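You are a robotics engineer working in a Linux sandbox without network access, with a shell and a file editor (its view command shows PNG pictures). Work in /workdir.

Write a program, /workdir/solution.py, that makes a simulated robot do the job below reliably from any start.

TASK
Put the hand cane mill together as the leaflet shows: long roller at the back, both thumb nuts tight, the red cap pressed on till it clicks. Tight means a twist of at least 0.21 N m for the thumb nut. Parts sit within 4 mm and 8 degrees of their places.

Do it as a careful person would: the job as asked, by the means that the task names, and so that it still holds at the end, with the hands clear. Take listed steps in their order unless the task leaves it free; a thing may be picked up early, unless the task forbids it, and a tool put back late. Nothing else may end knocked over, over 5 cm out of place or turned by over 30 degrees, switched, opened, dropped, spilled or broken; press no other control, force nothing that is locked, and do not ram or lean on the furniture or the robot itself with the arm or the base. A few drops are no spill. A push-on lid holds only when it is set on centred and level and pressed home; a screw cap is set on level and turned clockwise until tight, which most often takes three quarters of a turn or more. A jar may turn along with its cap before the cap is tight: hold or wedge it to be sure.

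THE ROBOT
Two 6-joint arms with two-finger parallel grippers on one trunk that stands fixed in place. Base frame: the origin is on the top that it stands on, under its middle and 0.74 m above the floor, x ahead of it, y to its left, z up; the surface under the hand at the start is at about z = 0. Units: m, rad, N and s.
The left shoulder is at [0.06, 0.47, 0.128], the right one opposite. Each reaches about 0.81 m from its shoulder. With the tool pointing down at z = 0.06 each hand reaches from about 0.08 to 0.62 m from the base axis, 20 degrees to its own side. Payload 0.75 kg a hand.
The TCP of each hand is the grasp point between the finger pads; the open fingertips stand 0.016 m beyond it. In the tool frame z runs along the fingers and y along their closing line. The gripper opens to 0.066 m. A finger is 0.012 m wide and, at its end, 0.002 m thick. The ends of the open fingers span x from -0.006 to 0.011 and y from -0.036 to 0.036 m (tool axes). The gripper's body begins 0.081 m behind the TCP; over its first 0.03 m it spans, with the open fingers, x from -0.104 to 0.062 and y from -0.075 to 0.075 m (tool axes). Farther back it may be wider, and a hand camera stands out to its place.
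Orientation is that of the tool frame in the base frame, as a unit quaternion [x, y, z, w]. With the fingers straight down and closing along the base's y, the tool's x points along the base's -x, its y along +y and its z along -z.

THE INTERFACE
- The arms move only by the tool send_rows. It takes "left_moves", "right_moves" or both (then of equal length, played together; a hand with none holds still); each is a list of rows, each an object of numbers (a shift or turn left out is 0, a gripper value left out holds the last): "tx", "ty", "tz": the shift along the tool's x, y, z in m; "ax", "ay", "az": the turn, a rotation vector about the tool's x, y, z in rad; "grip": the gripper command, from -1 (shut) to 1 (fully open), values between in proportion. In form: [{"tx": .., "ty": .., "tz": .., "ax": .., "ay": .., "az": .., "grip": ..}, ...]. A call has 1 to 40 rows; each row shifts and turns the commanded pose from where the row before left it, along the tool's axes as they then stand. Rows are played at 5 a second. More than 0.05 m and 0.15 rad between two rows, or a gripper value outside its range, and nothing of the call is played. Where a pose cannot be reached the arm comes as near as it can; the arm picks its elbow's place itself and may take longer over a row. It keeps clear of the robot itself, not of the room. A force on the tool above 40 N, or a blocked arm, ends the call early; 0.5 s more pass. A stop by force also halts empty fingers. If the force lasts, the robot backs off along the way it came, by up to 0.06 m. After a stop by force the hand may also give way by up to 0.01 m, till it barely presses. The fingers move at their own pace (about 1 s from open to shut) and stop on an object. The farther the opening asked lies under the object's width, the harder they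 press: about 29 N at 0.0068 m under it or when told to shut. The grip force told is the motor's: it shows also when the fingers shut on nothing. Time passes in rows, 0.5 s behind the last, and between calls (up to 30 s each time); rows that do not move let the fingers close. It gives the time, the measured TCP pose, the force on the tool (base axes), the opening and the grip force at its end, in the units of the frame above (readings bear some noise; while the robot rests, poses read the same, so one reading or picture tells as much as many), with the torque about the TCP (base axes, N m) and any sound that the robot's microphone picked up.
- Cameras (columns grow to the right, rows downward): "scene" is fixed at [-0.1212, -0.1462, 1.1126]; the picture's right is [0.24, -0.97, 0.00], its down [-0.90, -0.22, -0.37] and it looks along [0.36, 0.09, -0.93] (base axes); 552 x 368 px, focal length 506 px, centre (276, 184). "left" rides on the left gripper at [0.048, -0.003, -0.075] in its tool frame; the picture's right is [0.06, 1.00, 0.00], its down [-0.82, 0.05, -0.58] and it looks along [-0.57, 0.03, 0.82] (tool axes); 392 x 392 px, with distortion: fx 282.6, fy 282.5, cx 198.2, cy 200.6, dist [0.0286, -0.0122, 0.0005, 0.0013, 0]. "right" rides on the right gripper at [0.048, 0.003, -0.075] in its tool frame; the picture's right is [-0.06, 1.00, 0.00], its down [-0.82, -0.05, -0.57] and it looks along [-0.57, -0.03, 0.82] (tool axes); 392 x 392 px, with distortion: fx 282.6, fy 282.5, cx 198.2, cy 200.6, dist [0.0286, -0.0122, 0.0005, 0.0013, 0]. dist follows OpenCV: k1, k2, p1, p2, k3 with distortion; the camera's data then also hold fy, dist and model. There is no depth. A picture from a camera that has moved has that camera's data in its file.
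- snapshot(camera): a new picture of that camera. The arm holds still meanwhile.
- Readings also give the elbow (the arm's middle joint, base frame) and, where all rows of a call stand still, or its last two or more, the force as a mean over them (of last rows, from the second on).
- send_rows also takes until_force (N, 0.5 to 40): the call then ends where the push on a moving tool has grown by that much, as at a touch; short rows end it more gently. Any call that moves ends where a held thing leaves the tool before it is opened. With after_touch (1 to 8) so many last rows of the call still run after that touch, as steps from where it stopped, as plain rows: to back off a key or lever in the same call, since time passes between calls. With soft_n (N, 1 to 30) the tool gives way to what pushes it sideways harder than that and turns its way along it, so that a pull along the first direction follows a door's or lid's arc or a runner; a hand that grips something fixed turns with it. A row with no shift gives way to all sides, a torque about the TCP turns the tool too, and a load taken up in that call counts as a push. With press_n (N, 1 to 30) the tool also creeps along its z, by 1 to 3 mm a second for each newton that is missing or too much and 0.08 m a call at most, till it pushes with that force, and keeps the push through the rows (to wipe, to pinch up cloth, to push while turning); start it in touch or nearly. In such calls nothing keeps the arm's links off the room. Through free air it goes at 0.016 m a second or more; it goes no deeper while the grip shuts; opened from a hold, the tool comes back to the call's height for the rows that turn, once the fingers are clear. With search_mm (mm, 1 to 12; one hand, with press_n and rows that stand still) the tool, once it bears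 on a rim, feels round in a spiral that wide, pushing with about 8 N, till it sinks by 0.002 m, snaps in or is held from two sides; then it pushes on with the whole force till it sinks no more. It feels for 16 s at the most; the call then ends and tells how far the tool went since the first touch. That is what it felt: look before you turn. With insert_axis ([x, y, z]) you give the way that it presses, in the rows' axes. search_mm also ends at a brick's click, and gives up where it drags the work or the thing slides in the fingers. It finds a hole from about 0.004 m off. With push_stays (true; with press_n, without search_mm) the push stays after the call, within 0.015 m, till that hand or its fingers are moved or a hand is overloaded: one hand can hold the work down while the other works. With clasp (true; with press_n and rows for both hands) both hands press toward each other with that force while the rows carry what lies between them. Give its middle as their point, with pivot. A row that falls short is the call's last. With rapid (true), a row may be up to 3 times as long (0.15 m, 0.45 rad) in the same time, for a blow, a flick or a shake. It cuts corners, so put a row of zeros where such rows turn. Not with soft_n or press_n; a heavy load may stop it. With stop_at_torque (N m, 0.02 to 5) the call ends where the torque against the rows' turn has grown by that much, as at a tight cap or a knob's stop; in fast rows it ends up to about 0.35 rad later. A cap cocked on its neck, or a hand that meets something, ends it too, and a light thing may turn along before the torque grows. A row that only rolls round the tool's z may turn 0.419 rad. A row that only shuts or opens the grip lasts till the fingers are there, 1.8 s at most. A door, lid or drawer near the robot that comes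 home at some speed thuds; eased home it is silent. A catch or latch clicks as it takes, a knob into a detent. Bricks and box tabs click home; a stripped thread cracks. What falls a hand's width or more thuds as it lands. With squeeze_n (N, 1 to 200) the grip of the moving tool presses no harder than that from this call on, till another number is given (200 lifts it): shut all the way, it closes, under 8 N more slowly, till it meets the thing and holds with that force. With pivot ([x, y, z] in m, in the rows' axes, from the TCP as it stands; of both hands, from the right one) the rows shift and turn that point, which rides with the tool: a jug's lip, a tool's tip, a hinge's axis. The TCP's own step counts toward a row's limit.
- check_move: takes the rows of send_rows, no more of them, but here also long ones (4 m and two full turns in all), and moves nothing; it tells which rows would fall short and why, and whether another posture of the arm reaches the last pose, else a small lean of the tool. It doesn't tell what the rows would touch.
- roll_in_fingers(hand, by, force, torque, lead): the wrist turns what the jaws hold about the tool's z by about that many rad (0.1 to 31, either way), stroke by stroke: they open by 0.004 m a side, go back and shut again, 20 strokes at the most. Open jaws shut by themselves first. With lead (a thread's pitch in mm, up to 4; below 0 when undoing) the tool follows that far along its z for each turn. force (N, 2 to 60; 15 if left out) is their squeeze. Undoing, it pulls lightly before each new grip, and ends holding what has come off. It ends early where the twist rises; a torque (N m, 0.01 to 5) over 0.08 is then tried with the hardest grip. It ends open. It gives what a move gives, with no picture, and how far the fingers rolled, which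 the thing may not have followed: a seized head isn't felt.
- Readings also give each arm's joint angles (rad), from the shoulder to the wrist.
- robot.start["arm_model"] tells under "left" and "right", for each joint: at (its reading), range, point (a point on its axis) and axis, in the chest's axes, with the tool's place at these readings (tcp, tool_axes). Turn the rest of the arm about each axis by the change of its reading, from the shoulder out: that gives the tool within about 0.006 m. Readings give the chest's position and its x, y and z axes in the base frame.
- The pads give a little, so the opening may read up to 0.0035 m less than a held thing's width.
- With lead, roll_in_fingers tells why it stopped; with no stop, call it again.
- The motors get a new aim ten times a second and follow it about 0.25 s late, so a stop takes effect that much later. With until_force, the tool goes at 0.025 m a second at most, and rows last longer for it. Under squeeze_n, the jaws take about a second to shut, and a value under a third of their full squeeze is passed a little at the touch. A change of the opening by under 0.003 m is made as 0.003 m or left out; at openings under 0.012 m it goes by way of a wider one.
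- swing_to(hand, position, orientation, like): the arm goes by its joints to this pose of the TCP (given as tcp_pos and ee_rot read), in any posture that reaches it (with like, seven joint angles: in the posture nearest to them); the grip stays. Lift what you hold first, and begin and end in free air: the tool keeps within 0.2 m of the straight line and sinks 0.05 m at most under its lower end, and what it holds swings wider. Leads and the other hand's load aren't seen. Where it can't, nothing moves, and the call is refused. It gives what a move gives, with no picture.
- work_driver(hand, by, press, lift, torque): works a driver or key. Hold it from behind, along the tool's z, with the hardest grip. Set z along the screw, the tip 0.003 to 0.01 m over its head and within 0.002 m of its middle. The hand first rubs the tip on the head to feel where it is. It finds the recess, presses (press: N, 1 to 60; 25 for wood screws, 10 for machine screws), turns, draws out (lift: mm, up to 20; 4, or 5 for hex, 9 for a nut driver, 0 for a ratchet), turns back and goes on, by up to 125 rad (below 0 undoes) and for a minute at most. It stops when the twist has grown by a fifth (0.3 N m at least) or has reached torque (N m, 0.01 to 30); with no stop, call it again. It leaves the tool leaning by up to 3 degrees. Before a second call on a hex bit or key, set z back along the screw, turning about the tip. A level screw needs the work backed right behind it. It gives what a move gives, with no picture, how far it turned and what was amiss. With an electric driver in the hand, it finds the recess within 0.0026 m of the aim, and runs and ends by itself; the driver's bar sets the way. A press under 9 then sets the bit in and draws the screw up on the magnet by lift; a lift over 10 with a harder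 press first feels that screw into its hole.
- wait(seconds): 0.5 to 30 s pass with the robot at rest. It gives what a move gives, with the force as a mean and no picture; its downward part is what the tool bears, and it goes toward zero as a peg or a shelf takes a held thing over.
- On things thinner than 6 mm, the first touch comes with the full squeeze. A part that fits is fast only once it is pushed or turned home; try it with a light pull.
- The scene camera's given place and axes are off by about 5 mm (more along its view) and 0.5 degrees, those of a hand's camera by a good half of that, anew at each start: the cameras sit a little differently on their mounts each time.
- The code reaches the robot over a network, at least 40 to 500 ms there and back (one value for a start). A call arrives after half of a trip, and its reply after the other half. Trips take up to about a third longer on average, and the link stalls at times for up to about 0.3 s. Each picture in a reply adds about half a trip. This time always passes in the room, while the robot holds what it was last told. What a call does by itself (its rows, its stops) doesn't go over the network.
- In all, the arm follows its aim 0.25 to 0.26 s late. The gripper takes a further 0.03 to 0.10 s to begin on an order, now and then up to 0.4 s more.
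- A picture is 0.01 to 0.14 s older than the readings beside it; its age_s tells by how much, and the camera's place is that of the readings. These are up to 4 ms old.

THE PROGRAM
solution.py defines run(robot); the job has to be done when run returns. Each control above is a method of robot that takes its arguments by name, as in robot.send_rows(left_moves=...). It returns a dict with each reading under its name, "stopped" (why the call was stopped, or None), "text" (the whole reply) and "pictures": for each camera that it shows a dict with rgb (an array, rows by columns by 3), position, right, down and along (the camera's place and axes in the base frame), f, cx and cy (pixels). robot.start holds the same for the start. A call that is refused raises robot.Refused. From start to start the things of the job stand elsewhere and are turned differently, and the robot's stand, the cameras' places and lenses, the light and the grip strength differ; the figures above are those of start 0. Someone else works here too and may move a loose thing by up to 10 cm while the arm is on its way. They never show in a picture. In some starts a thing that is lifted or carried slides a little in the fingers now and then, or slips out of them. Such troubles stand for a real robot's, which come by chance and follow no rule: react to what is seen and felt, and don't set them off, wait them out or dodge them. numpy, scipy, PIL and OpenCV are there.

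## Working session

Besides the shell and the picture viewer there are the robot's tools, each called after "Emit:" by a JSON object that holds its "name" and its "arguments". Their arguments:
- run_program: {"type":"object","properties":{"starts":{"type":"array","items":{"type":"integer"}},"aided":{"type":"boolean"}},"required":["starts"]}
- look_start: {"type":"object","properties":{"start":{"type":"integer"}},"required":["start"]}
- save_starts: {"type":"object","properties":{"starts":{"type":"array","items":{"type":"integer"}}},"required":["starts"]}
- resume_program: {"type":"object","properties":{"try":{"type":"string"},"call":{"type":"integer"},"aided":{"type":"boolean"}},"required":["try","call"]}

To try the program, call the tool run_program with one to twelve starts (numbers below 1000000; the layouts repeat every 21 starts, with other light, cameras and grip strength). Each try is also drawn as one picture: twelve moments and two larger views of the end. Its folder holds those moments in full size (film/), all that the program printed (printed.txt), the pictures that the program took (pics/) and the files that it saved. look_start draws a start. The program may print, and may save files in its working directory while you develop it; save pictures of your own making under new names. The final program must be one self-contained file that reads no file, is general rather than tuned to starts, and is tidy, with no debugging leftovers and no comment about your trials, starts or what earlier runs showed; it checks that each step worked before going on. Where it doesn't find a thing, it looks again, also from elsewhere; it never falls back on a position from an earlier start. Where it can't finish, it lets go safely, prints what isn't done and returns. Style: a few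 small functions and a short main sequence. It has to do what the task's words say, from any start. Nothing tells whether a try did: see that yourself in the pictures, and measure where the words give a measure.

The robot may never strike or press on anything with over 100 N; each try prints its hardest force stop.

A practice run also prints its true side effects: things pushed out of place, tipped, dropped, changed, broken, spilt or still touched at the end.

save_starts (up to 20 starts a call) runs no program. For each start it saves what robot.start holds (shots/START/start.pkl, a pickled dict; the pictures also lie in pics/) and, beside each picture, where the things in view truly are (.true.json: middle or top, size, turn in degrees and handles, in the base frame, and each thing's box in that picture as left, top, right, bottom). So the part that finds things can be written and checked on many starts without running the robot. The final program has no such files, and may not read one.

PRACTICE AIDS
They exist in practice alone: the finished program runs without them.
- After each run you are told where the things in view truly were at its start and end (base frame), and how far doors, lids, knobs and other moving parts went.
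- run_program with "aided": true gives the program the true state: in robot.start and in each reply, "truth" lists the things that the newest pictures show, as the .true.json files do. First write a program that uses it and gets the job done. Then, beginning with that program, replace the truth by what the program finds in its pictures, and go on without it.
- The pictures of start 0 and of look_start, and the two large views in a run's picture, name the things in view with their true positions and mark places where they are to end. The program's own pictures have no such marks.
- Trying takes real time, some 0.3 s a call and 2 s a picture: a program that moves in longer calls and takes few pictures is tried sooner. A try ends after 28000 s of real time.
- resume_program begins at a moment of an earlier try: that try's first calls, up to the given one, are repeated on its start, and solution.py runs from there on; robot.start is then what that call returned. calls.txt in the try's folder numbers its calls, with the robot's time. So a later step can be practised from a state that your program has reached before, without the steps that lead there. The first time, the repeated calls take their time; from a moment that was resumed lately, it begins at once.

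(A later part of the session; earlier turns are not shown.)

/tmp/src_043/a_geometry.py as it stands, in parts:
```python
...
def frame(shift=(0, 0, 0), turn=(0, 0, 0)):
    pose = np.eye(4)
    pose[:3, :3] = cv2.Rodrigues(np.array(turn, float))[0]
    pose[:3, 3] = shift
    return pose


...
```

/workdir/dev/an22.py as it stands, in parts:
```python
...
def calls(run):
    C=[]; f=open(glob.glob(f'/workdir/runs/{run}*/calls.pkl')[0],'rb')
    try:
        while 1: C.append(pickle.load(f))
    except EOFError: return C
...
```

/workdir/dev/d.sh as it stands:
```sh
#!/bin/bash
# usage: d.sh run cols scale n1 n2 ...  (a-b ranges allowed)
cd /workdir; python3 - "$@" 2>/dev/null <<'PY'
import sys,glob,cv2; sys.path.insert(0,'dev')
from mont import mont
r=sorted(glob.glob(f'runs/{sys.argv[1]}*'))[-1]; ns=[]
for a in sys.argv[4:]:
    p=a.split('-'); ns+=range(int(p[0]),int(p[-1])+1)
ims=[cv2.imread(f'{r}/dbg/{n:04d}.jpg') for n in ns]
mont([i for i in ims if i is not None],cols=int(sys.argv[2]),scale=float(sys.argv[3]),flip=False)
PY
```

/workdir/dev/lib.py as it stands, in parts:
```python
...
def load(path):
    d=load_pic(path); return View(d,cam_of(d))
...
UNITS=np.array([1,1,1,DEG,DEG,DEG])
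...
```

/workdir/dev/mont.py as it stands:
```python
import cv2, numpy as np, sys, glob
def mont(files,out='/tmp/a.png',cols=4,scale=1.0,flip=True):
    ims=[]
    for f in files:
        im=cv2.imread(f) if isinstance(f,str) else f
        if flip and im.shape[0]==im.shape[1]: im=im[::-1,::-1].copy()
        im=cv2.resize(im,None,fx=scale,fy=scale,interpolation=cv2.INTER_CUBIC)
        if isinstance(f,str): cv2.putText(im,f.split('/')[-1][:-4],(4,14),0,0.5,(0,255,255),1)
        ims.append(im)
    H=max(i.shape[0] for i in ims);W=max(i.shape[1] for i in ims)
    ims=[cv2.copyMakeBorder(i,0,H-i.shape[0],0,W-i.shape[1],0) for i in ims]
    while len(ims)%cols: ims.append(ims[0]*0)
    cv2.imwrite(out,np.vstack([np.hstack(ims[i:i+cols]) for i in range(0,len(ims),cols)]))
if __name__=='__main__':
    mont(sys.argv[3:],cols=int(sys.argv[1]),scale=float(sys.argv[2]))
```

Emit:
{"name": "run_program", "arguments": {"starts": [70,55,52,43]}}

```text
start 70: the program ran to its end; ended at 672 s after 250 calls; force stops 0; side effects: none; picture: runs/044_start70/film.png
truly, at the start (base frame, m): mill foot middle [0.195, 0.151, 0.061], turned -77.0 degrees; bush middle [0.616, 0.307, 0.011], turned 84.0 degrees; long roller middle [0.537, 0.369, 0.07], turned 99.0 degrees; drive gear middle [0.394, -0.093, 0.012], turned -85.0 degrees; bush middle [0.3, 0.524, 0.011], turned -110.0 degrees; short roller middle [0.507, 0.459, 0.022], turned 91.0 degrees; gear middle [0.401, 0.007, 0.008], turned 172.0 degrees; bush middle [0.192, 0.373, 0.011], turned -9.0 degrees; short roller middle [0.443, 0.148, 0.052], turned 178.0 degrees; gear middle [0.097, -0.315, 0.008], turned 149.0 degrees; spacer middle [0.544, 0.414, 0.01], turned 92.0 degrees; spacer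 middle [0.394, 0.582, 0.034], turned -125.0 degrees; strainer cup middle [0.379, 0.127, 0.015], turned 30.0 degrees; bearing plate middle [0.433, -0.26, 0.018], turned -91.0 degrees; crank middle [0.301, -0.282, 0.032], turned 38.0 degrees; thumb nut middle [0.116, -0.108, 0.008], turned 118.0 degrees
truly, at the end (base frame, m): mill foot middle [0.195, 0.151, 0.061], turned -77.0 degrees; bush middle [0.616, 0.307, 0.011], turned 84.0 degrees; long roller middle [0.118, -0.022, 0.07], turned 35.0 degrees; drive gear middle [0.394, -0.093, 0.012], turned -85.0 degrees; bush middle [0.3, 0.524, 0.011], turned -110.0 degrees; short roller middle [0.079, 0.099, 0.052], turned 1.0 degrees; gear middle [0.401, 0.007, 0.008], turned 172.0 degrees; bush middle [0.192, 0.373, 0.011], turned -9.0 degrees; short roller middle [0.338, 0.06, 0.052], turned 131.0 degrees; gear middle [0.097, -0.315, 0.008], turned 149.0 degrees; spacer middle [0.544, 0.414, 0.01], turned 92.0 degrees; spacer middle [0.394, 0.582, 0.034], turned -125.0 degrees; strainer cup middle [0.379, 0.127, 0.015], turned 30.0 degrees; bearing plate middle [0.433, -0.26, 0.018], turned -91.0 degrees; crank middle [0.301, -0.282, 0.032], turned 38.0 degrees; thumb nut middle [0.116, -0.108, 0.008], turned 118.0 degrees
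trouble short roller the fingers find no flats on the roller
short roller held 9.5 try 1
long roller held 9.5 try 0
short roller held 9.5 try 0

start 55: the program ran to its end; ended at 942 s after 381 calls; force stops 0; side effects: none; picture: runs/044_start55/film.png
truly, at the start (base frame, m): mill foot middle [0.134, -0.182, 0.061], turned 9.0 degrees; bush middle [0.129, -0.014, 0.011], turned 124.0 degrees; long roller middle [0.522, 0.12, 0.022], turned 92.0 degrees; drive gear middle [0.34, -0.227, 0.012], turned 87.0 degrees; bush middle [0.2, 0.149, 0.011], turned 19.0 degrees; short roller middle [0.469, 0.311, 0.022], turned 177.0 degrees; gear middle [0.248, -0.364, 0.008], turned 100.0 degrees; bush middle [0.25, 0.236, 0.011], turned 120.0 degrees; short roller middle [0.273, 0.085, 0.052], turned -50.0 degrees; gear middle [0.216, -0.587, 0.008], turned 35.0 degrees; spacer middle [0.184, -0.001, 0.034], turned -38.0 degrees; spacer middle [0.117, 0.189, 0.034], turned -78.0 degrees; strainer cup middle [0.083, 0.141, 0.015], turned -12.0 degrees; bearing plate middle [0.373, -0.444, 0.018], turned -105.0 degrees; crank middle [0.183, -0.387, 0.032], turned -90.0 degrees; thumb nut middle [0.11, -0.342, 0.008], turned -102.0 degrees
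truly, at the end (base frame, m): mill foot middle [0.134, -0.182, 0.061], turned 9.0 degrees; bush middle [0.129, -0.014, 0.011], turned 124.0 degrees; long roller middle [0.522, 0.12, 0.022], turned 92.0 degrees; drive gear middle [0.34, -0.227, 0.012], turned 87.0 degrees; bush middle [0.2, 0.149, 0.011], turned 19.0 degrees; short roller middle [0.154, 0.064, 0.052], turned -169.0 degrees; gear middle [0.248, -0.364, 0.008], turned 100.0 degrees; bush middle [0.25, 0.236, 0.011], turned 120.0 degrees; short roller middle [0.256, 0.061, 0.052], turned -67.0 degrees; gear middle [0.216, -0.587, 0.008], turned 35.0 degrees; spacer middle [0.184, -0.001, 0.034], turned -38.0 degrees; spacer middle [0.117, 0.189, 0.034], turned -78.0 degrees; strainer cup middle [0.083, 0.141, 0.015], turned -12.0 degrees; bearing plate middle [0.373, -0.444, 0.018], turned -105.0 degrees; crank middle [0.183, -0.387, 0.032], turned -90.0 degrees; thumb nut middle [0.11, -0.342, 0.008], turned -102.0 degrees
trouble long roller no way to take the long roller to its place
trouble long roller the long roller is not where it should be
trouble long roller the long roller is not where it should be
trouble long roller the long roller is not where it should be
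trouble short roller the fingers find no flats on the roller
short roller held 9.299999999999999 try 1
trouble short roller the left arm stopped short
short roller held 9.6 try 1

start 52: the program ran to its end; ended at 921 s after 268 calls; force stops 0; side effects: none; picture: runs/044_start52/film.png
truly, at the start (base frame, m): mill foot middle [0.209, 0.06, 0.061], turned -87.0 degrees; bush middle [0.334, 0.152, 0.011], turned -72.0 degrees; long roller middle [0.51, 0.429, 0.022], turned -110.0 degrees; drive gear middle [0.115, -0.242, 0.012], turned -118.0 degrees; bush middle [0.415, 0.089, 0.011], turned 112.0 degrees; short roller middle [0.617, 0.448, 0.022], turned -93.0 degrees; gear middle [0.384, 0.013, 0.008], turned -66.0 degrees; bush middle [0.289, 0.275, 0.011], turned -82.0 degrees; short roller middle [0.42, 0.247, 0.052], turned -13.0 degrees; gear middle [0.379, -0.383, 0.008], turned -30.0 degrees; spacer middle [0.275, 0.443, 0.034], turned 9.0 degrees; spacer middle [0.182, 0.29, 0.034], turned 165.0 degrees; strainer cup middle [0.053, 0.29, 0.015], turned 94.0 degrees; bearing plate middle [0.403, -0.204, 0.018], turned -89.0 degrees; crank middle [0.205, -0.367, 0.032], turned 145.0 degrees; thumb nut middle [0.254, -0.153, 0.008], turned -51.0 degrees
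truly, at the end (base frame, m): mill foot middle [0.209, 0.06, 0.061], turned -87.0 degrees; bush middle [0.334, 0.152, 0.011], turned -72.0 degrees; long roller middle [0.059, 0.161, 0.07], turned -79.0 degrees; drive gear middle [0.115, -0.242, 0.012], turned -118.0 degrees; bush middle [0.415, 0.089, 0.011], turned 112.0 degrees; short roller middle [0.608, 0.442, 0.022], turned 86.0 degrees; gear middle [0.384, 0.013, 0.008], turned -66.0 degrees; bush middle [0.289, 0.275, 0.011], turned -82.0 degrees; short roller middle [0.42, 0.247, 0.052], turned -13.0 degrees; gear middle [0.379, -0.383, 0.008], turned -30.0 degrees; spacer middle [0.275, 0.443, 0.034], turned 9.0 degrees; spacer middle [0.182, 0.29, 0.034], turned 165.0 degrees; strainer cup middle [0.053, 0.29, 0.015], turned 94.0 degrees; bearing plate middle [0.403, -0.204, 0.018], turned -89.0 degrees; crank middle [0.205, -0.367, 0.032], turned 145.0 degrees; thumb nut middle [0.254, -0.153, 0.008], turned -51.0 degrees
trouble long roller no way to take the long roller to its place
trouble long roller the fingers find no flats on the roller
trouble long roller no way to take the long roller to its place
long roller held 9.5 try 3
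trouble short roller the fingers find no flats on the roller
trouble short roller the short roller is not where it should be
trouble short roller no free way for the left arm
trouble short roller no free way for the left arm
trouble short roller no free way for the left arm
trouble short roller no free way for the left arm
trouble short roller no free way for the left arm
trouble short roller no free way for the left arm

start 43: the program ran to its end; ended at 834 s after 283 calls; force stops 0; side effects: none; picture: runs/044_start43/film.png
truly, at the start (base frame, m): mill foot middle [0.212, -0.112, 0.061], turned -84.0 degrees; bush middle [0.397, -0.045, 0.011], turned 10.0 degrees; long roller middle [0.461, 0.248, 0.022], turned -90.0 degrees; drive gear middle [0.302, -0.479, 0.012], turned 140.0 degrees; bush middle [0.182, 0.156, 0.011], turned -172.0 degrees; short roller middle [0.442, 0.331, 0.052], turned -112.0 degrees; gear middle [0.384, -0.121, 0.008], turned -29.0 degrees; bush middle [0.264, 0.073, 0.011], turned 95.0 degrees; short roller middle [0.224, 0.205, 0.022], turned -91.0 degrees; gear middle [0.306, -0.666, 0.008], turned 79.0 degrees; spacer middle [0.148, 0.266, 0.034], turned 138.0 degrees; spacer middle [0.423, 0.023, 0.034], turned 89.0 degrees; strainer cup middle [0.07, 0.056, 0.015], turned -153.0 degrees; bearing plate middle [0.435, -0.409, 0.018], turned -95.0 degrees; crank middle [0.122, -0.61, 0.032], turned 62.0 degrees; thumb nut middle [0.187, -0.366, 0.008], turned -159.0 degrees
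truly, at the end (base frame, m): mill foot middle [0.212, -0.112, 0.061], turned -84.0 degrees; bush middle [0.397, -0.045, 0.011], turned 10.0 degrees; long roller middle [0.159, 0.078, 0.07], turned -165.0 degrees; drive gear middle [0.302, -0.479, 0.012], turned 140.0 degrees; bush middle [0.182, 0.156, 0.011], turned -172.0 degrees; short roller middle [0.339, 0.019, 0.052], turned 124.0 degrees; gear middle [0.384, -0.121, 0.008], turned -29.0 degrees; bush middle [0.264, 0.073, 0.011], turned 95.0 degrees; short roller middle [0.058, 0.157, 0.052], turned -165.0 degrees; gear middle [0.306, -0.666, 0.008], turned 79.0 degrees; spacer middle [0.148, 0.266, 0.034], turned 138.0 degrees; spacer middle [0.423, 0.023, 0.034], turned 89.0 degrees; strainer cup middle [0.07, 0.056, 0.015], turned -153.0 degrees; bearing plate middle [0.435, -0.409, 0.018], turned -95.0 degrees; crank middle [0.122, -0.61, 0.032], turned 62.0 degrees; thumb nut middle [0.187, -0.366, 0.008], turned -159.0 degrees
trouble long roller no way to take the long roller to its place
long roller held 9.6 try 1
trouble short roller the fingers find no flats on the roller
short roller held 9.6 try 1
short roller held 9.6 try 0
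```

```bash
cd /workdir; for s in 70 55; do echo "--- $s"; grep -v "  at \|FAR\|FOUND\|CAL" runs/044_start$s/log.txt | cut -c1-170; done
```

```text
--- 70
c82 #0 LEAFLET [(array([533.13,  -7.14]), np.float64(3.9423690490040113))]
c89 #0 ROLLER long roller [539.26 370.52  45.7 ] [2.44 4.2 ]
c95 #0 ROLLER short roller [444.21 149.11  45.7 ] [1.78 1.08]
c101 #0 ROLLER short roller [501.71 459.29  22.  ] [ 0.83 -0.11  0.25 -0.74]
c101 #0 AUDIT 22 
c101 #0 ===== short roller True [501.71 459.29  22.  ]
c101 #0 PLAN short roller left 3.6 lean 0 [501.71 459.29  22.  ]
c104 #0 SIGHT short roller 0.5 281 [-0.19  0.73 -2.82]
c107 #1 SIGHT short roller 0.52 192 [ 0.76 -0.27 -1.12]
c109 #2 SIGHT short roller 0.65 227 [-0.22 -0.09 -0.75]
c110 #3 miss [-0.56  0.08 -1.07  0.08 -0.28 -0.14]
c111 #3 FLATS 11.2 True
c117 #3 FLATS 12.9 True
c123 #3 FLATS 14.3 True
c129 #3 FLATS 14.3 True
c137 #3 TROUBLE the fingers find no flats on the roller
c137 #3 ===== short roller True [502.05 459.79  17.54]
c137 #3 PLAN short roller left 4.1 lean 0 [502.05 459.79  17.54]
c140 #3 SIGHT short roller 0.41 166 [-6.5  -2.01 -0.44]
c143 #4 SIGHT short roller 0.45 192 [ 0.53 -2.12  0.07]
c145 #5 SIGHT short roller 0.62 262 [ 0.02  0.34 -0.11]
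c146 #6 miss [ 0.46  0.25  0.31 -0.1  -0.02 -0.09]
c147 #6 FLATS 9.5 True
c147 #6 FLATS 9.5 True
c147 #6 FLATS 9.5 True
c147 #6 FLATS 9.5 True
c153 #6   alt 0.53 0.82 [-0.17  0.02  0.58  0.04  5.33  0.38]
c153 #6 LOAD short roller 0.82 [-0.39  0.02  0.86 -0.08  5.82  0.06] 9.5
c153 #7 HELD 9.5
c156 #7 LOAD short roller 0.65 [-0.22  0.04  0.78  0.05 -0.01 -0.39] 9.5
c171 #8 SIGHT short roller 0.71 297 [ 0.72  0.82 -1.22]
c171 #8 SQUARE [4.8 3.6 2.9 1.9 1.3 1.1 1.  0.8 0.6 0.6 0.6 0.7 0.9 1.1 1.6 2.5 3.6 4.6]
c171 #9 ===== long roller False [539.26 370.52  45.7 ]
c171 #9 PLAN long roller left 2.8 lean 0 [539.26 370.52  45.7 ]
c174 #9 SIGHT long roller 0.67 281 [ 0.52 -0.88 -1.52]
c174 #9 SQUARE [5.5 5.1 4.  3.3 2.5 1.9 1.8 1.5 1.3 1.2 1.1 1.1 1.3 1.6 2.3 3.3 4.3 5.4]
c174 #10 SPOILT
c174 #10 PLAN long roller left 3.1 lean 0 [539.57 369.75  44.18]
c177 #10 SIGHT long roller 0.6 290 [ 0.37  0.02 -0.41]
c180 #11 SIGHT long roller 0.6 302 [ 0.2   0.21 -0.35]
c182 #12 SIGHT long roller 0.61 374 [-0.09 -0.2  -0.52]
c182 #13 miss [ 0.18 -0.95 -0.76  0.1   0.34  0.09]
c183 #13 FLATS 13.2 True
c187 #13 FLATS 12.9 True
c191 #13 FLATS 9.5 True
c191 #13 FLATS 9.5 True
c193 #13 LOAD long roller 0.69 [-0.74  0.07 -1.3  -0.29 -0.29 -0.41] 9.5
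c193 #14 HELD 9.5
c197 #14   alt 0.57 0.68 [-1.1   0.09 -1.78 -0.01  0.65 -0.06]
c197 #14 LOAD long roller 0.68 [-0.94  0.03 -0.69  0.04  0.27  0.03] 9.5
c212 #15 SIGHT long roller 0.67 298 [-0.05  0.    0.09]
c212 #15 SQUARE [6.7 5.8 4.9 3.8 3.2 2.8 2.4 2.  1.6 1.4 1.5 1.8 2.2 2.8 3.4 4.5 5.6 6.5]
c212 #16 ===== short roller False [444.21 149.11  45.7 ]
c212 #16 PLAN short roller left 2.6 lean 0 [444.21 149.11  45.7 ]
c215 #16 SIGHT short roller 0.48 260 [ 0.17  0.69 -1.3 ]
c215 #16 SQUARE [3.4 3.4 2.5 1.8 1.4 1.3 1.3 1.1 0.9 0.7 0.6 0.4 0.3 0.1 0.5 1.1 2.2 3.1]
c215 #17 SPOILT
c215 #17 PLAN short roller left 2.5 lean 0 [444.36 149.59  44.4 ]
c218 #17 SIGHT short roller 0.49 264 [ 1.02 -0.63 -0.39]
c221 #18 SIGHT short roller 0.53 300 [-0.43  0.01 -1.04]
c223 #19 SIGHT short roller 0.56 295 [-0.3  -0.68 -0.68]
c223 #20 miss [-0.09  0.45  0.07 -0.08  0.16 -0.74]
c224 #20 FLATS 13.2 True
c228 #20 FLATS 9.5 True
c228 #20 FLATS 9.5 True
c228 #20 FLATS 9.5 True
c230 #20 LOAD short roller 0.72 [-0.03  0.04 -0.49  0.19 -1.38 -0.35] 9.5
c230 #21 HELD 9.5
c232 #21 LOAD short roller 0.63 [ 0.12 -0.03  0.03 -0.21 -0.04  0.33] 9.5
c249 #22 SIGHT short roller 0.62 280 [ 0.25 -0.1  -1.73]
c249 #22 SQUARE [3.9 3.6 3.4 2.6 2.1 1.6 1.2 0.9 0.9 1.1 1.3 1.4 1.3 1.3 1.5 2.  2.8 3.5]
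--- 55
c125 #0 LEAFLET [(array([ 488.2 , -256.12]), np.float64(2.2591768724985224))]
c132 #0 ROLLER long roller [502.37 116.79  22.  ] [ 1.44  5.18  0.25 -1.34]
c139 #0 ROLLER short roller [473.45 303.47  22.  ] [1.19 0.29 0.1  0.23]
c146 #0 ROLLER short roller [276.24  82.88  45.7 ] [1.34 0.45]
c146 #0 AUDIT 22 
c146 #0 ===== long roller True [502.37 116.79  22.  ]
c146 #0 TROUBLE no way to take the long roller to its place
c156 #0 CANDIDATE 8.7 [502.18 117.08  22.  ] 90
c165 #4 EXAMINE long roller [502.18 117.08  22.  ] 0.6 809 [503.46 117.36  21.94] 90
c165 #4 ===== long roller True [503.46 117.36  21.94]
c165 #4 PLAN long roller left 7.5 lean 24 [503.46 117.36  21.94]
c169 #4 SIGHT long roller 0.44 63 [-5.58 -0.74 -0.12]
c172 #5 SIGHT long roller 0.39 128 [-1.48 -0.23 -0.01]
c174 #6 SIGHT long roller 0.29 328 [ 0.36  0.67 -0.05]
c174 #7 TROUBLE the long roller is not where it should be
c185 #7 CANDIDATE 6.2 [503.07 116.74  22.  ] 90
c194 #11 EXAMINE long roller [503.07 116.74  22.  ] 0.56 649 [503.89 117.06  21.38] 88
c194 #11 ===== long roller True [503.89 117.06  21.38]
c194 #11 PLAN long roller left 7.5 lean 24 [503.89 117.06  21.38]
c197 #11 SIGHT long roller 0.43 70 [-6.03 -0.39 -0.15]
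c200 #12 SIGHT long roller 0.39 121 [-0.67  0.25  0.32]
c202 #13 SIGHT long roller 0.29 331 [ 0.69  0.46 -0.14]
c202 #14 TROUBLE the long roller is not where it should be
c213 #14 CANDIDATE 6.0 [503.23 116.88  22.  ] 90
c222 #18 EXAMINE long roller [503.23 116.88  22.  ] 0.58 642 [503.66 117.03  21.31] 89
c222 #18 ===== long roller True [503.66 117.03  21.31]
c222 #18 PLAN long roller left 7.5 lean 24 [503.66 117.03  21.31]
c225 #18 SIGHT long roller 0.48 70 [-6.92 -1.74 -0.13]
c228 #19 SIGHT long roller 0.39 136 [-0.56  0.09 -0.02]
c230 #20 SIGHT long roller 0.21 332 [-0.43  0.42 -0.45]
c230 #21 TROUBLE the long roller is not where it should be
c241 #21 CANDIDATE 6.0 [503.56 116.44  22.  ] 90
c250 #25 EXAMINE long roller [503.56 116.44  22.  ] 0.6 654 [502.63 117.3   22.86] 90
c250 #25 ===== short roller True [473.45 303.47  22.  ]
c250 #25 PLAN short roller left 3.1 lean 0 [473.45 303.47  22.  ]
c253 #25 SIGHT short roller 0.68 170 [-2.05  2.    0.96]
c256 #26 SIGHT short roller 0.68 188 [-0.2  -0.15  0.29]
c258 #27 SIGHT short roller 0.71 254 [-0.13  0.47  0.45]
c259 #28 miss [-0.03  0.48  0.3  -0.14 -0.14  0.01]
c260 #28 FLATS 13.899999999999999 True
c268 #28 FLATS 0.0 True
c268 #28 FLATS 0.0 True
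c268 #28 FLATS 0.0 True
c270 #28 TROUBLE the fingers find no flats on the roller
c270 #28 ===== short roller True [471.67 305.75  23.46]
c270 #28 PLAN short roller left 3.0 lean 0 [471.67 305.75  23.46]
c273 #28 SIGHT short roller 0.68 291 [ 3.07 -0.64 -0.41]
c276 #29 SIGHT short roller 0.64 202 [0.33 0.25 0.03]
c278 #30 SIGHT short roller 0.67 242 [-0.04 -0.04  0.32]
c279 #31 miss [-0.02 -0.71  0.81 -0.11 -0.06 -0.05]
c280 #31 FLATS 10.5 True
c280 #31 FLATS 10.5 True
c280 #31 FLATS 10.5 True
c280 #31 FLATS 10.5 True
c286 #31   alt 0.44 0.77 [ 3.05 -0.07  1.48 -0.45 -8.74 -1.25]
c286 #31 LOAD short roller 0.77 [ 3.36 -0.05  1.86 -0.45 -9.34 -1.03] 9.3
c286 #32 HELD 9.299999999999999
c289 #32 LOAD short roller 0.63 [-0.19  0.03  0.45  0.13 -0.13 -0.14] 9.3
c304 #33 SIGHT short roller 0.69 213 [-1.28  2.63 -2.29]
c304 #33 SQUARE [3.5 4.  3.3 2.1 1.6 1.6 1.5 1.5 1.5 1.4 1.6 2.  2.3 2.6 2.7 1.8 1.3 2. ]
c304 #34 ===== short roller False [276.24  82.88  45.7 ]
c304 #34 PLAN short roller left 2.5 lean 0 [276.24  82.88  45.7 ]
c307 #34 SIGHT short roller 0.53 267 [-0.44  0.9  -1.93]
c307 #34 SQUARE [ 1.4  0.5 -0.4 -0.5  0.   1.   1.8  2.3  3.4  3.7  3.7  2.7  2.   1.6  1.4  1.5  1.8  1.9]
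c307 #35 SPOILT
c307 #35 PLAN short roller left 2.6 lean 0 [276.02  84.03  43.77]
c310 #35 SIGHT short roller 0.61 268 [ 0.13  0.06 -0.96]
c313 #36 SIGHT short roller 0.61 302 [0.49 0.21 0.61]
c315 #37 SIGHT short roller 0.6 298 [-0.07  0.41  0.49]
c317 #38 miss [ 1.54 -0.61  1.1  -0.04  0.5  -0.12]
c318 #38 FLATS 13.299999999999999 True
c322 #38 FLATS 9.6 True
c322 #38 FLATS 9.6 True
c322 #38 FLATS 9.6 True
c323 #38    ROBOT send_rows stopped in row 9 (left hand): the held thing left the tool; the commanded pose is now the measured one
c324 #38 TROUBLE the left arm stopped short
c337 #38 CANDIDATE 7.9 [275.7   89.47  45.7 ] 0
c345 #42 EXAMINE short roller [275.7   89.47  45.7 ] 0.7 736 [275.48  90.64  44.97] 2
c345 #42 ===== short roller False [275.48  90.64  44.97]
c345 #42 PLAN short roller left 2.4 lean 0 [275.48  90.64  44.97]
c348 #42 SIGHT short roller 0.63 275 [0.3  0.47 0.41]
c348 #42 SQUARE [0.2 0.3 0.3 0.3 0.5 0.7 0.8 0.7 0.9 1.2 1.8 2.  2.  1.6 1.5 0.8 0.4 0.3]
c348 #43 PLAN short roller left 2.7 lean 0 [276.03  90.64  45.39]
c351 #43 SIGHT short roller 0.65 267 [-0.51  0.52 -2.08]
c354 #44 SIGHT short roller 0.68 306 [-0.08  0.01 -0.25]
c356 #45 SIGHT short roller 0.64 301 [0.03 0.47 0.08]
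c356 #46 miss [ 0.3   1.02  0.51 -0.03 -0.   -0.76]
c357 #46 FLATS 9.6 True
c357 #46 FLATS 9.6 True
c357 #46 FLATS 9.6 True
c357 #46 FLATS 9.6 True
c359 #46 LOAD short roller 0.7 [ 0.16  0.08 -0.39 -0.19  0.2   0.05] 9.6
c359 #47 HELD 9.6
c361 #47   alt 0.58 0.63 [ 0.39 -0.01 -1.14 -0.03 -0.23 -0.08]
c361 #47 LOAD short roller 0.58 [ 0.19 -0.01  0.58  0.1  -0.37 -0.2 ] 9.6
c380 #48 SIGHT short roller 0.6 287 [-0.72 -0.19  0.2 ]
c380 #48 SQUARE [2.1 1.7 1.5 1.  0.9 0.8 0.5 0.3 0.5 0.7 0.7 0.6 0.7 0.9 1.4 2.  2.5 2.8]
```

```bash
cd /workdir; for s in 52 43; do echo "--- $s"; grep -v "  at \|FAR\|FOUND\|CAL" runs/044_start$s/log.txt | cut -c1-170; done
```

```text
--- 52
c82 #0 LEAFLET [(array([529.81, 116.11]), np.float64(-1.425981722829399))]
c89 #0 ROLLER long roller [492.7  434.56  22.  ] [1.28 3.76 0.92 0.51]
c96 #0 ROLLER short roller [421.72 244.61  45.7 ] [1.29 0.62]
c102 #0 ROLLER short roller [614.91 445.32  22.  ] [1.7  0.17 0.48 0.32]
c102 #0 AUDIT 22 
c102 #0 ===== long roller True [492.7  434.56  22.  ]
c102 #0 TROUBLE no way to take the long roller to its place
c113 #0 CANDIDATE 6.6 [492.18 434.48  22.  ] 90
c121 #4 EXAMINE long roller [492.18 434.48  22.  ] 0.6 763 [492.82 434.64  20.68] 91
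c121 #4 ===== long roller True [492.82 434.64  20.68]
c121 #4 PLAN long roller left 5.2 lean 0 [492.82 434.64  20.68]
c124 #4 SIGHT long roller 0.47 207 [-1.33  0.55  0.06]
c127 #5 SIGHT long roller 0.45 228 [ 0.27  0.13 -0.06]
c129 #6 SIGHT long roller 0.46 307 [ 0.02 -0.07  0.22]
c131 #7 miss [ 0.    1.58  0.27 -0.33  0.23 -0.  ]
c132 #7 FLATS 12.9 True
c138 #7 FLATS 13.299999999999999 True
c144 #7 FLATS 13.299999999999999 True
c150 #7 FLATS 13.299999999999999 True
c158 #7 TROUBLE the fingers find no flats on the roller
c158 #7 ===== long roller True [491.69 435.02  21.35]
c158 #7 TROUBLE no way to take the long roller to its place
c169 #7 CANDIDATE 4.6 [486.91 426.38  22.  ] 90
c177 #11 EXAMINE long roller [486.91 426.38  22.  ] 0.67 548 [487.93 426.23  20.18] 90
c177 #11 ===== long roller True [487.93 426.23  20.18]
c177 #11 PLAN long roller left 3.7 lean 0 [487.93 426.23  20.18]
c181 #11 SIGHT long roller 0.43 201 [-0.9   0.27 -0.35]
c184 #12 SIGHT long roller 0.46 231 [-0.08  0.27 -0.15]
c186 #13 SIGHT long roller 0.46 313 [0.13 0.21 0.33]
c187 #14 miss [-0.77  0.78 -0.22 -0.09 -0.48  0.1 ]
c188 #14 FLATS 12.9 True
c194 #14 FLATS 9.5 True
c194 #14 FLATS 9.5 True
c194 #14 FLATS 9.5 True
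c200 #14   alt 0.53 0.77 [ 0.25 -0.1  -3.11  0.54  2.15  1.15]
c200 #14 LOAD long roller 0.77 [ 0.03  0.01 -2.74  0.44  2.91  0.35] 9.5
c200 #15 HELD 9.5
c203 #15 LOAD long roller 0.76 [-0.04  0.06  0.23 -0.18  0.12 -0.59] 9.5
c219 #16 SIGHT long roller 0.63 291 [-0.06  0.58 -3.85]
c219 #16 SQUARE [5.5 6.1 5.7 4.4 3.4 2.2 1.8 1.2 0.9 0.9 1.1 1.5 2.  2.8 3.6 4.6 5.4 5.4]
c219 #17 ===== short roller True [614.91 445.32  22.  ]
c219 #17 PLAN short roller left 6.9 lean 24 [614.91 445.32  22.  ]
c222 #17 SIGHT short roller 0.74 261 [ 1.31  0.17 -0.76]
c225 #18 SIGHT short roller 0.66 206 [ 0.16 -0.02 -0.24]
c227 #19 SIGHT short roller 0.65 221 [-0.61  0.53  0.59]
c228 #20 miss [ 0.44  0.97  0.19 -0.18  0.18  0.08]
c229 #20 FLATS 14.3 True
c237 #20 FLATS 14.3 True
c245 #20 FLATS 14.3 True
c253 #20 FLATS 14.3 True
c263 #20 TROUBLE the fingers find no flats on the roller
c263 #20 ===== short roller True [615.78 446.03  21.99]
c263 #20 PLAN short roller left 6.6 lean 24 [615.78 446.03  21.99]
c266 #20 SIGHT short roller 0.19 157 [8.74 3.24 0.39]
c266 #21 TROUBLE the short roller is not where it should be
c267 #21 TROUBLE no free way for the left arm
c267 #21 TROUBLE no free way for the left arm
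c267 #21 TROUBLE no free way for the left arm
c267 #21 TROUBLE no free way for the left arm
c267 #21 TROUBLE no free way for the left arm
c267 #21 TROUBLE no free way for the left arm
--- 43
c83 #0 LEAFLET [(array([513.92,  -4.95]), np.float64(-0.7150901045271899))]
c90 #0 ROLLER long roller [438.33 249.55  22.  ] [ 1.43  3.8   0.39 -0.88]
c97 #0 ROLLER short roller [442.28 332.54  45.7 ] [1.25 0.47]
c104 #0 ROLLER short roller [230.52 206.69  22.  ] [ 1.12  0.27  0.72 -0.56]
c104 #0 AUDIT 22 
c104 #0 ===== long roller True [438.33 249.55  22.  ]
c104 #0 TROUBLE no way to take the long roller to its place
c115 #0 CANDIDATE 6.1 [438.71 249.06  22.  ] 90
c123 #4 EXAMINE long roller [438.71 249.06  22.  ] 0.65 706 [439.12 248.87  18.56] 91
c123 #4 ===== long roller True [439.12 248.87  18.56]
c123 #4 PLAN long roller left 3.3 lean 0 [439.12 248.87  18.56]
c127 #4 SIGHT long roller 0.7 198 [-0.83  0.58 -1.54]
c130 #5 SIGHT long roller 0.72 224 [ 0.89  0.01 -0.89]
c132 #6 SIGHT long roller 0.71 297 [-0.01 -0.3  -0.16]
c132 #7 miss [-0.1  -0.27  0.23 -0.1  -0.19 -0.08]
c133 #7 FLATS 9.6 True
c133 #7 FLATS 9.6 True
c133 #7 FLATS 9.6 True
c133 #7 FLATS 9.6 True
c139 #7   alt 0.28 0.82 [ 3.76  0.15 -0.94 -0.43  2.93  0.21]
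c139 #7 LOAD long roller 0.82 [ 4.34 -0.01 -1.26 -0.32  2.73 -0.3 ] 9.6
c139 #8 HELD 9.6
c141 #8 LOAD long roller 0.68 [-0.06 -0.02  0.16  0.06  0.06  0.35] 9.6
c155 #9 SIGHT long roller 0.67 293 [-0.47  0.33 -1.17]
c155 #9 SQUARE [5.3 5.2 4.1 2.9 2.2 1.7 1.3 1.1 0.9 1.  1.1 1.4 1.9 2.3 2.9 3.6 4.6 5. ]
c155 #10 ===== short roller True [230.52 206.69  22.  ]
c155 #10 PLAN short roller left 3.3 lean 0 [230.52 206.69  22.  ]
c158 #10 SIGHT short roller 0.5 159 [-1.92  0.6  -0.64]
c161 #11 SIGHT short roller 0.51 180 [ 0.09 -0.08 -0.08]
c163 #12 SIGHT short roller 0.57 237 [ 0.52  0.02 -0.99]
c164 #13 miss [-0.94  0.51  0.03 -0.08 -0.12  0.04]
c165 #13 FLATS 14.1 True
c173 #13 FLATS 14.1 True
c181 #13 FLATS 14.4 True
c189 #13 FLATS 14.4 True
c199 #13 TROUBLE the fingers find no flats on the roller
c199 #13 ===== short roller True [229.21 207.03  19.98]
c199 #13 PLAN short roller left 4.1 lean 0 [229.21 207.03  19.98]
c202 #13 SIGHT short roller 0.68 276 [ 3.51 -1.   -0.87]
c205 #14 SIGHT short roller 0.64 195 [ 0.22 -0.16 -1.05]
c207 #15 SIGHT short roller 0.75 223 [-0.4   0.13  0.09]
c207 #16 miss [ 1.04  0.71  0.28  0.05 -0.08  0.22]
c208 #16 FLATS 13.2 True
c216 #16 FLATS 9.6 True
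c216 #16 FLATS 9.6 True
c216 #16 FLATS 9.6 True
c222 #16   alt 0.53 0.8 [ 2.43 -0.    4.68 -0.25 -2.47 -0.37]
c222 #16 LOAD short roller 0.8 [ 3.    0.08  5.45 -0.53 -3.94 -0.26] 9.6
c222 #17 HELD 9.6
c224 #17 LOAD short roller 0.77 [ 0.03 -0.02 -0.25  0.27  0.35  0.67] 9.6
c243 #18 SIGHT short roller 0.67 278 [ 0.63  0.29 -3.98]
c243 #18 SQUARE [3.3 3.4 3.3 2.6 2.1 1.8 1.6 1.5 1.4 1.3 1.3 1.5 1.9 2.3 2.6 3.  3.6 3.6]
c243 #19 ===== short roller False [442.28 332.54  45.7 ]
c243 #19 PLAN short roller left 4.0 lean 0 [442.28 332.54  45.7 ]
c246 #19 SIGHT short roller 0.58 250 [ 1.37 -0.34 -1.01]
c246 #19 SQUARE [ 0.6 -0.  -0.2  0.  -0.  -0.  -0.   0.   0.2  0.5  0.7  1.2  1.6  2.1  2.5  2.2  1.7  1.2]
c246 #20 SPOILT
c246 #20 PLAN short roller left 4.7 lean 12 [443.28 332.07  44.69]
c249 #20 SIGHT short roller 0.57 243 [-0.37  0.07 -0.51]
c252 #21 SIGHT short roller 0.58 290 [ 0.26 -0.26 -0.49]
c254 #22 SIGHT short roller 0.54 287 [ 0.23  0.06 -0.71]
c256 #23 miss [-0.57  0.83  0.03 -0.19 -0.02 -0.14]
c257 #23 FLATS 13.2 True
c263 #23 FLATS 9.6 True
c263 #23 FLATS 9.6 True
c263 #23 FLATS 9.6 True
c265 #23 LOAD short roller 0.8 [-0.63  0.01  0.91 -0.41  1.32  0.58] 9.6
c265 #24 HELD 9.6
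c268 #24 LOAD short roller 0.63 [-0.1   0.09 -0.43  0.06  0.06 -0.11] 9.6
c282 #25 SIGHT short roller 0.73 242 [ 0.05  0.28 -5.08]
c282 #25 SQUARE [3.5 3.8 3.1 2.  1.3 1.  0.7 0.7 0.5 0.5 0.5 0.6 0.7 0.9 1.1 1.6 2.7 3.8]
```

```bash
cd /workdir/dev; export OMP_NUM_THREADS=1 OPENBLAS_NUM_THREADS=1; cat > t44.py <<'E'
from lib import *
def recs(path):
    with open(path,'rb') as f:
        while True:
            try: yield pickle.load(f)
            except EOFError: return
for run,a,b in (('044_start52',131,158),('044_start52',187,195),('044_start52',228,263),('044_start70',110,137)):
    R=list(recs(f'../runs/{run}/calls.pkl')); print(run)
    P=lambda r: frame(np.array(r['left_tcp_pos'])*1000,Rotation.from_quat(r['left_ee_rot']).as_rotvec())
    H=P(R[a][2])
    for j in range(a,b):
        n,k,r=R[j]
        print('  ',j+1,n,len(k.get('left_moves',[])),(gap(H@frame(DEEP),P(r)@frame(DEEP))/UNITS).round(1),round(r['left_grip_width']*1000,1),r['left_contact_force'],r['stopped'])
E
python3 t44.py; ./d.sh 044_start55 4 0.55 1 2 3 4 5 6 7 14
```

```text
044_start52
   132 send_rows 1 [ 0.  0.  0.  0. -0.  0.] 12.9 [2.7, -0.4, 0.8] None
   133 send_rows 1 [-0.   0.2 -0.2 -0.1  0.  -0.5] 24.1 [2.4, -0.1, -1.9] None
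   134 send_rows 40 [-1.6 -1.   0.  10.9 -0.2 -0.4] 24.1 [-5.5, 0.0, 0.4] None
   135 send_rows 4 [-1.6 -1.1 -0.2 12.  -0.   0. ] 24.1 [1.3, 0.0, 1.7] None
   136 send_rows 1 [-1.5 -0.9 -0.2 12.1 -0.1  0.3] 13.3 [1.3, 0.4, 2.9] None
   137 send_rows 40 [-1.8 -2.9 -0.2  1.2  0.  -0.3] 13.3 [6.6, -1.8, -1.5] None
   138 send_rows 4 [-1.7 -2.5 -0.2  0.2  0.1 -0.3] 13.3 [7.9, -2.2, -2.7] None
   139 send_rows 1 [-2.3 -2.4 -0.4  0.2 -0.2 -0.5] 24.1 [2.9, -0.5, 0.3] None
   140 send_rows 40 [-2.6  0.1 -0.4 11.2 -0.1 -0.2] 24.1 [-5.1, 0.2, 0.2] None
   141 send_rows 4 [-2.2  0.6 -0.3 11.9 -0.2 -0.3] 24.1 [-5.2, 0.9, 0.0] None
   142 send_rows 1 [-2.3  0.6 -0.4 12.1 -0.3 -0.2] 13.3 [-4.4, -0.2, 2.2] None
   143 send_rows 40 [-1.8 -2.7 -0.7  0.8  0.2 -0.1] 13.3 [2.3, -0.2, -2.6] None
   144 send_rows 4 [-1.9 -2.4 -0.7  0.5  0.1 -0.3] 13.3 [7.5, -1.9, -1.3] None
   145 send_rows 1 [-2.4 -2.5 -0.7  0.5 -0.1 -0.5] 24.1 [2.9, -1.3, 0.9] None
   146 send_rows 40 [-1.5 -1.7 -1.  12.  -0.2 -0.2] 24.1 [-4.4, -0.2, 0.8] None
   147 send_rows 3 [-1.6 -1.7 -1.  12.1 -0.1 -0.2] 24.1 [-4.5, -0.3, 1.4] None
   148 send_rows 1 [-1.3 -0.2 -0.8 12.1 -0.4  0. ] 13.3 [-2.4, 0.9, 3.1] None
   149 send_rows 40 [-1.5 -4.1 -1.2  0.9 -0.2 -0.1] 13.3 [9.0, -1.6, -0.4] None
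   150 send_rows 4 [-1.4 -4.2 -1.2  0.5 -0.2 -0.1] 13.3 [7.4, -1.6, -1.5] None
   151 send_rows 1 [-2.  -4.2 -1.   0.5 -0.4 -0.2] 24.1 [2.8, 0.4, 0.2] None
   152 send_rows 40 [-3.8 -3.6 -1.  12.  -0.  -0.3] 24.1 [-6.6, 0.1, -0.6] None
   153 send_rows 4 [-3.5 -2.4 -0.8 12.  -0.  -0.2] 24.1 [-0.7, -0.6, 1.1] None
   154 send_rows 1 [-3.4 -1.4 -0.9 12.2 -0.3  0.2] 13.3 [0.5, -0.5, 1.3] None
   155 send_rows 40 [-1.5 -5.1 -1.   1.1 -0.1 -0.1] 13.3 [8.7, -0.2, -3.4] None
   156 send_rows 4 [-1.3 -5.1 -1.   0.3 -0.2 -0.3] 13.3 [9.4, -2.2, -2.0] None
   157 send_rows 1 [-1.9 -5.3 -0.8  0.4 -0.3 -0.3] 18.4 [3.7, 0.4, 0.4] None
   158 send_rows 14 [ -2.3  -3.9 -45.    0.3  -0.5  -0.6] 18.4 [0.7, -0.4, -3.2] None
044_start52
   188 send_rows 1 [ 0.  0.  0.  0. -0. -0.] 12.9 [6.5, -1.9, -0.1] None
   189 send_rows 1 [-0.5 -0.3  0.1 -0.2 -0.2 -0. ] 24.1 [2.6, 0.2, 1.5] None
   190 send_rows 40 [-1.1  1.7 -0.4 12.  -0.1 -0.1] 24.1 [-6.5, -0.4, 0.0] None
   191 send_rows 30 [-1.9  3.3  0.6 20.2 -0.   0.3] 23.8 [-4.3, 0.0, 0.9] None
   192 send_rows 1 [-2.6  1.1  0.3 20.5 -0.1 -0.1] 9.5 [-1.7, -1.7, 1.7] None
   193 send_rows 40 [-1.6  1.5  1.1  8.8  0.1 -0.3] 9.5 [4.5, -0.3, -4.1] None
   194 send_rows 30 [-2.1  0.1  0.6  0.  -0.  -0. ] 9.5 [6.3, -1.3, -2.6] None
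   195 send_rows 1 [-2.1  0.1  0.4  0.  -0.  -0. ] 9.9 [5.3, -0.7, -3.4] None
044_start52
   229 send_rows 1 [ 0. -0.  0.  0. -0. -0.] 14.3 [4.0, 0.4, 0.3] None
   230 send_rows 1 [ 0.2 -1.2 -0.1  0.1  0.1 -0.1] 24.1 [-1.5, 0.4, -0.2] None
   231 send_rows 40 [-3.9 -3.8 -0.1  8.1 -0.1 -2.8] 24.1 [1.8, 0.2, 1.6] None
   232 send_rows 40 [-4.4 -3.3 -0.8 16.1 -0.4 -6.7] 24.1 [-1.7, -0.7, 1.1] None
   233 send_rows 14 [-5.3 -3.7 -1.6 18.7 -1.  -7.4] 24.1 [-0.9, 0.2, 0.9] None
   234 send_rows 1 [-5.4 -3.1 -1.2 18.7 -0.8 -7.8] 14.3 [-1.7, 0.0, 2.6] None
   235 send_rows 40 [-4.  -5.7 -1.9 10.5 -0.5 -4.1] 14.3 [4.5, -0.5, -2.1] None
   236 send_rows 40 [-3.2 -6.6 -1.5  2.7 -0.4 -0.1] 14.3 [4.0, 0.1, 0.6] None
   237 send_rows 14 [-2.5 -5.6 -1.5  0.3 -0.4  1.1] 14.3 [5.5, -1.4, -4.1] None
   238 send_rows 1 [-1.7 -6.2 -1.8  0.5 -0.2  1.2] 24.1 [-0.4, 0.2, 0.2] None
   239 send_rows 40 [-3.6 -5.6 -1.4  8.4 -0.  -2.6] 24.1 [-5.2, -0.4, 1.0] None
   240 send_rows 40 [-3.1 -3.  -1.1 16.5 -0.2 -6.5] 24.1 [-5.1, -0.7, -0.1] None
   241 send_rows 12 [-2.7 -3.8 -0.  18.7 -0.3 -7.8] 24.1 [-5.5, -1.9, 0.5] None
   242 send_rows 1 [-3.1 -5.1 -0.2 18.9 -0.3 -7.5] 14.3 [-6.0, -0.7, 0.6] None
   243 send_rows 40 [-1.7 -7.8 -0.4 10.6 -0.3 -3.8] 14.3 [5.5, -0.2, -1.7] None
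   244 send_rows 40 [-0.1 -6.  -0.7  3.   0.  -0.1] 14.3 [1.9, -0.1, -3.4] None
   245 send_rows 15 [-1.  -3.6 -0.5  0.2 -0.2  0.5] 14.3 [4.7, -0.7, -3.9] None
   246 send_rows 1 [-0.1 -4.5 -0.4  0.4 -0.1  0.6] 24.1 [0.4, -0.4, 0.6] None
   247 send_rows 40 [-2.2 -4.3  1.6  8.2 -0.2 -3. ] 24.1 [-3.2, -0.3, -0.1] None
   248 send_rows 40 [-3.2 -2.2  0.7 15.9 -0.2 -6.7] 24.1 [-3.5, -0.2, 1.1] None
   249 send_rows 15 [-4.  -0.6  0.9 18.6 -0.4 -7.6] 24.1 [-2.3, -0.8, 1.3] None
   250 send_rows 1 [-5.  -3.8  0.3 19.2 -0.6 -7.1] 14.3 [0.5, -0.1, 1.4] None
   251 send_rows 40 [-4.1 -5.5  0.2 11.  -0.6 -3.3] 14.3 [4.9, -0.2, -0.5] None
   252 send_rows 40 [-2.7 -4.8  0.2  3.3 -0.6 -0.5] 14.3 [3.6, -2.3, -1.3] None
   253 send_rows 16 [-2.5 -3.2 -0.   0.3 -0.5  0.5] 14.3 [1.6, -0.1, -2.7] None
   254 send_rows 1 [-1.7 -0.9  0.1  0.1 -0.4  0.3] 24.1 [0.7, -0.7, -2.7] None
   255 send_rows 40 [-4.  -0.9  2.5  7.7 -0.5 -3. ] 24.1 [-3.0, 0.1, 0.6] None
   256 send_rows 40 [-3.6 -2.1  1.9 15.9 -0.7 -6.6] 24.1 [0.2, -1.4, 1.9] None
   257 send_rows 14 [-2.7 -2.4  1.8 18.5 -0.4 -8.1] 24.1 [-2.6, -0.9, 0.8] None
   258 send_rows 1 [-3.6 -4.7  1.4 18.9 -0.6 -7.7] 14.3 [0.0, -1.3, 1.1] None
   259 send_rows 40 [-2.7 -6.4  1.4 10.7 -0.7 -4.2] 14.3 [4.0, 0.5, 2.0] None
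   260 send_rows 40 [-1.3 -6.7  1.5  3.  -0.7 -0.5] 14.3 [3.3, -0.8, -1.7] None
   261 send_rows 15 [-0.7 -5.1  1.3  0.4 -0.4  0.7] 14.3 [1.7, -1.2, -2.3] None
   262 send_rows 1 [-0.8 -3.6  1.3  0.3 -0.5 -0.1] 18.4 [4.7, -0.8, -1.4] None
   263 send_rows 18 [-19.1  -3.3 -37.    0.3  -0.6  -0.5] 18.4 [1.7, -0.1, -3.4] None
044_start70
   111 send_rows 1 [ 0.  0.  0.  0.  0. -0.] 11.2 [-1.4, -0.2, 3.7] None
   112 send_rows 1 [-0.2 -0.7 -0.3  0.1 -0.   0. ] 24.1 [-0.3, 0.6, 0.7] None
   113 send_rows 40 [ 0.1 -0.5 -0.1 11.3 -0.4  0.5] 24.1 [-2.0, -0.4, 0.6] None
   114 send_rows 31 [-4.6 -0.4 -3.2 19.9 -1.6  0.8] 24.1 [-1.6, 0.9, 0.2] None
   115 send_rows 1 [-4.6 -0.4 -3.2 19.9 -1.5  0.7] 12.9 [-2.6, 0.0, 0.4] None
   116 send_rows 40 [-1.8 -2.4 -2.2  9.  -0.8  1. ] 12.9 [3.2, -1.2, -1.6] None
   117 send_rows 31 [ 0.5  1.9 -1.  -0.5 -0.3  0. ] 12.9 [3.2, 0.5, -4.3] None
   118 send_rows 1 [ 0.6  1.6 -1.1 -0.3 -0.3  0.5] 23.8 [0.4, -0.5, -2.3] None
   119 send_rows 40 [-3.4  2.  -2.8 11.3 -1.1  0.9] 23.8 [-0.4, 0.3, 2.0] None
   120 send_rows 32 [-4.7  1.1 -3.3 19.2 -1.7  0.9] 23.8 [-2.8, -1.1, -0.3] None
   121 send_rows 1 [-4.3  0.9 -3.3 19.5 -1.6  0.9] 14.3 [-4.1, -1.2, 0.9] None
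   122 send_rows 40 [-1.2 -2.2 -2.2  8.4 -0.9  1.1] 14.3 [1.2, -0.2, -3.6] None
   123 send_rows 30 [ 1.1 -3.2 -1.2 -0.2 -0.2  0.7] 14.3 [1.7, -0.2, -3.2] None
   124 send_rows 1 [ 0.7 -2.9 -1.3 -0.2 -0.3  0.6] 24.1 [3.6, -0.7, -1.5] None
   125 send_rows 40 [-2.3 -2.4 -3.  10.8 -1.1  0.9] 24.1 [-4.2, -0.5, -0.3] None
   126 send_rows 33 [-4.5 -1.  -3.3 19.6 -1.7  1. ] 24.1 [-3.5, -1.9, 0.5] None
   127 send_rows 1 [-5.1 -1.7 -3.5 19.7 -1.8  1.2] 14.3 [-1.6, -0.1, 0.7] None
   128 send_rows 40 [-2.2 -4.4 -2.6  8.8 -1.1  1.5] 14.3 [4.6, -2.2, -2.5] None
   129 send_rows 31 [ 0.3 -1.  -1.2 -0.  -0.4  1. ] 14.3 [-0.7, -0.1, -3.6] None
   130 send_rows 1 [ 0.2 -0.4 -1.4 -0.2 -0.5  0.5] 24.1 [-0.3, 0.6, -1.2] None
   131 send_rows 40 [-3.4 -1.3 -2.9 11.3 -1.2  0.7] 24.1 [-3.3, -1.3, 0.0] None
   132 send_rows 32 [-4.   0.7 -3.3 19.8 -1.5  0.9] 24.1 [-1.4, -0.3, 0.9] None
   133 send_rows 1 [-4.1  0.2 -3.4 19.8 -1.5  1. ] 14.3 [-4.2, -0.7, 0.2] None
   134 send_rows 40 [-1.7 -2.8 -2.2  8.8 -1.   1.4] 14.3 [4.1, -1.2, -0.9] None
   135 send_rows 32 [ 0.  -3.5 -0.9 -0.2 -0.4  0.8] 14.3 [0.1, -1.4, -3.7] None
   136 send_rows 1 [ 0.3 -2.7 -1.1 -0.5 -0.5  0.3] 18.2 [-0.2, -0.2, -1.9] None
   137 send_rows 17 [  0.8  -4.5 -45.8  -0.4  -0.7   0.8] 18.2 [1.4, 0.1, -3.7] None
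```

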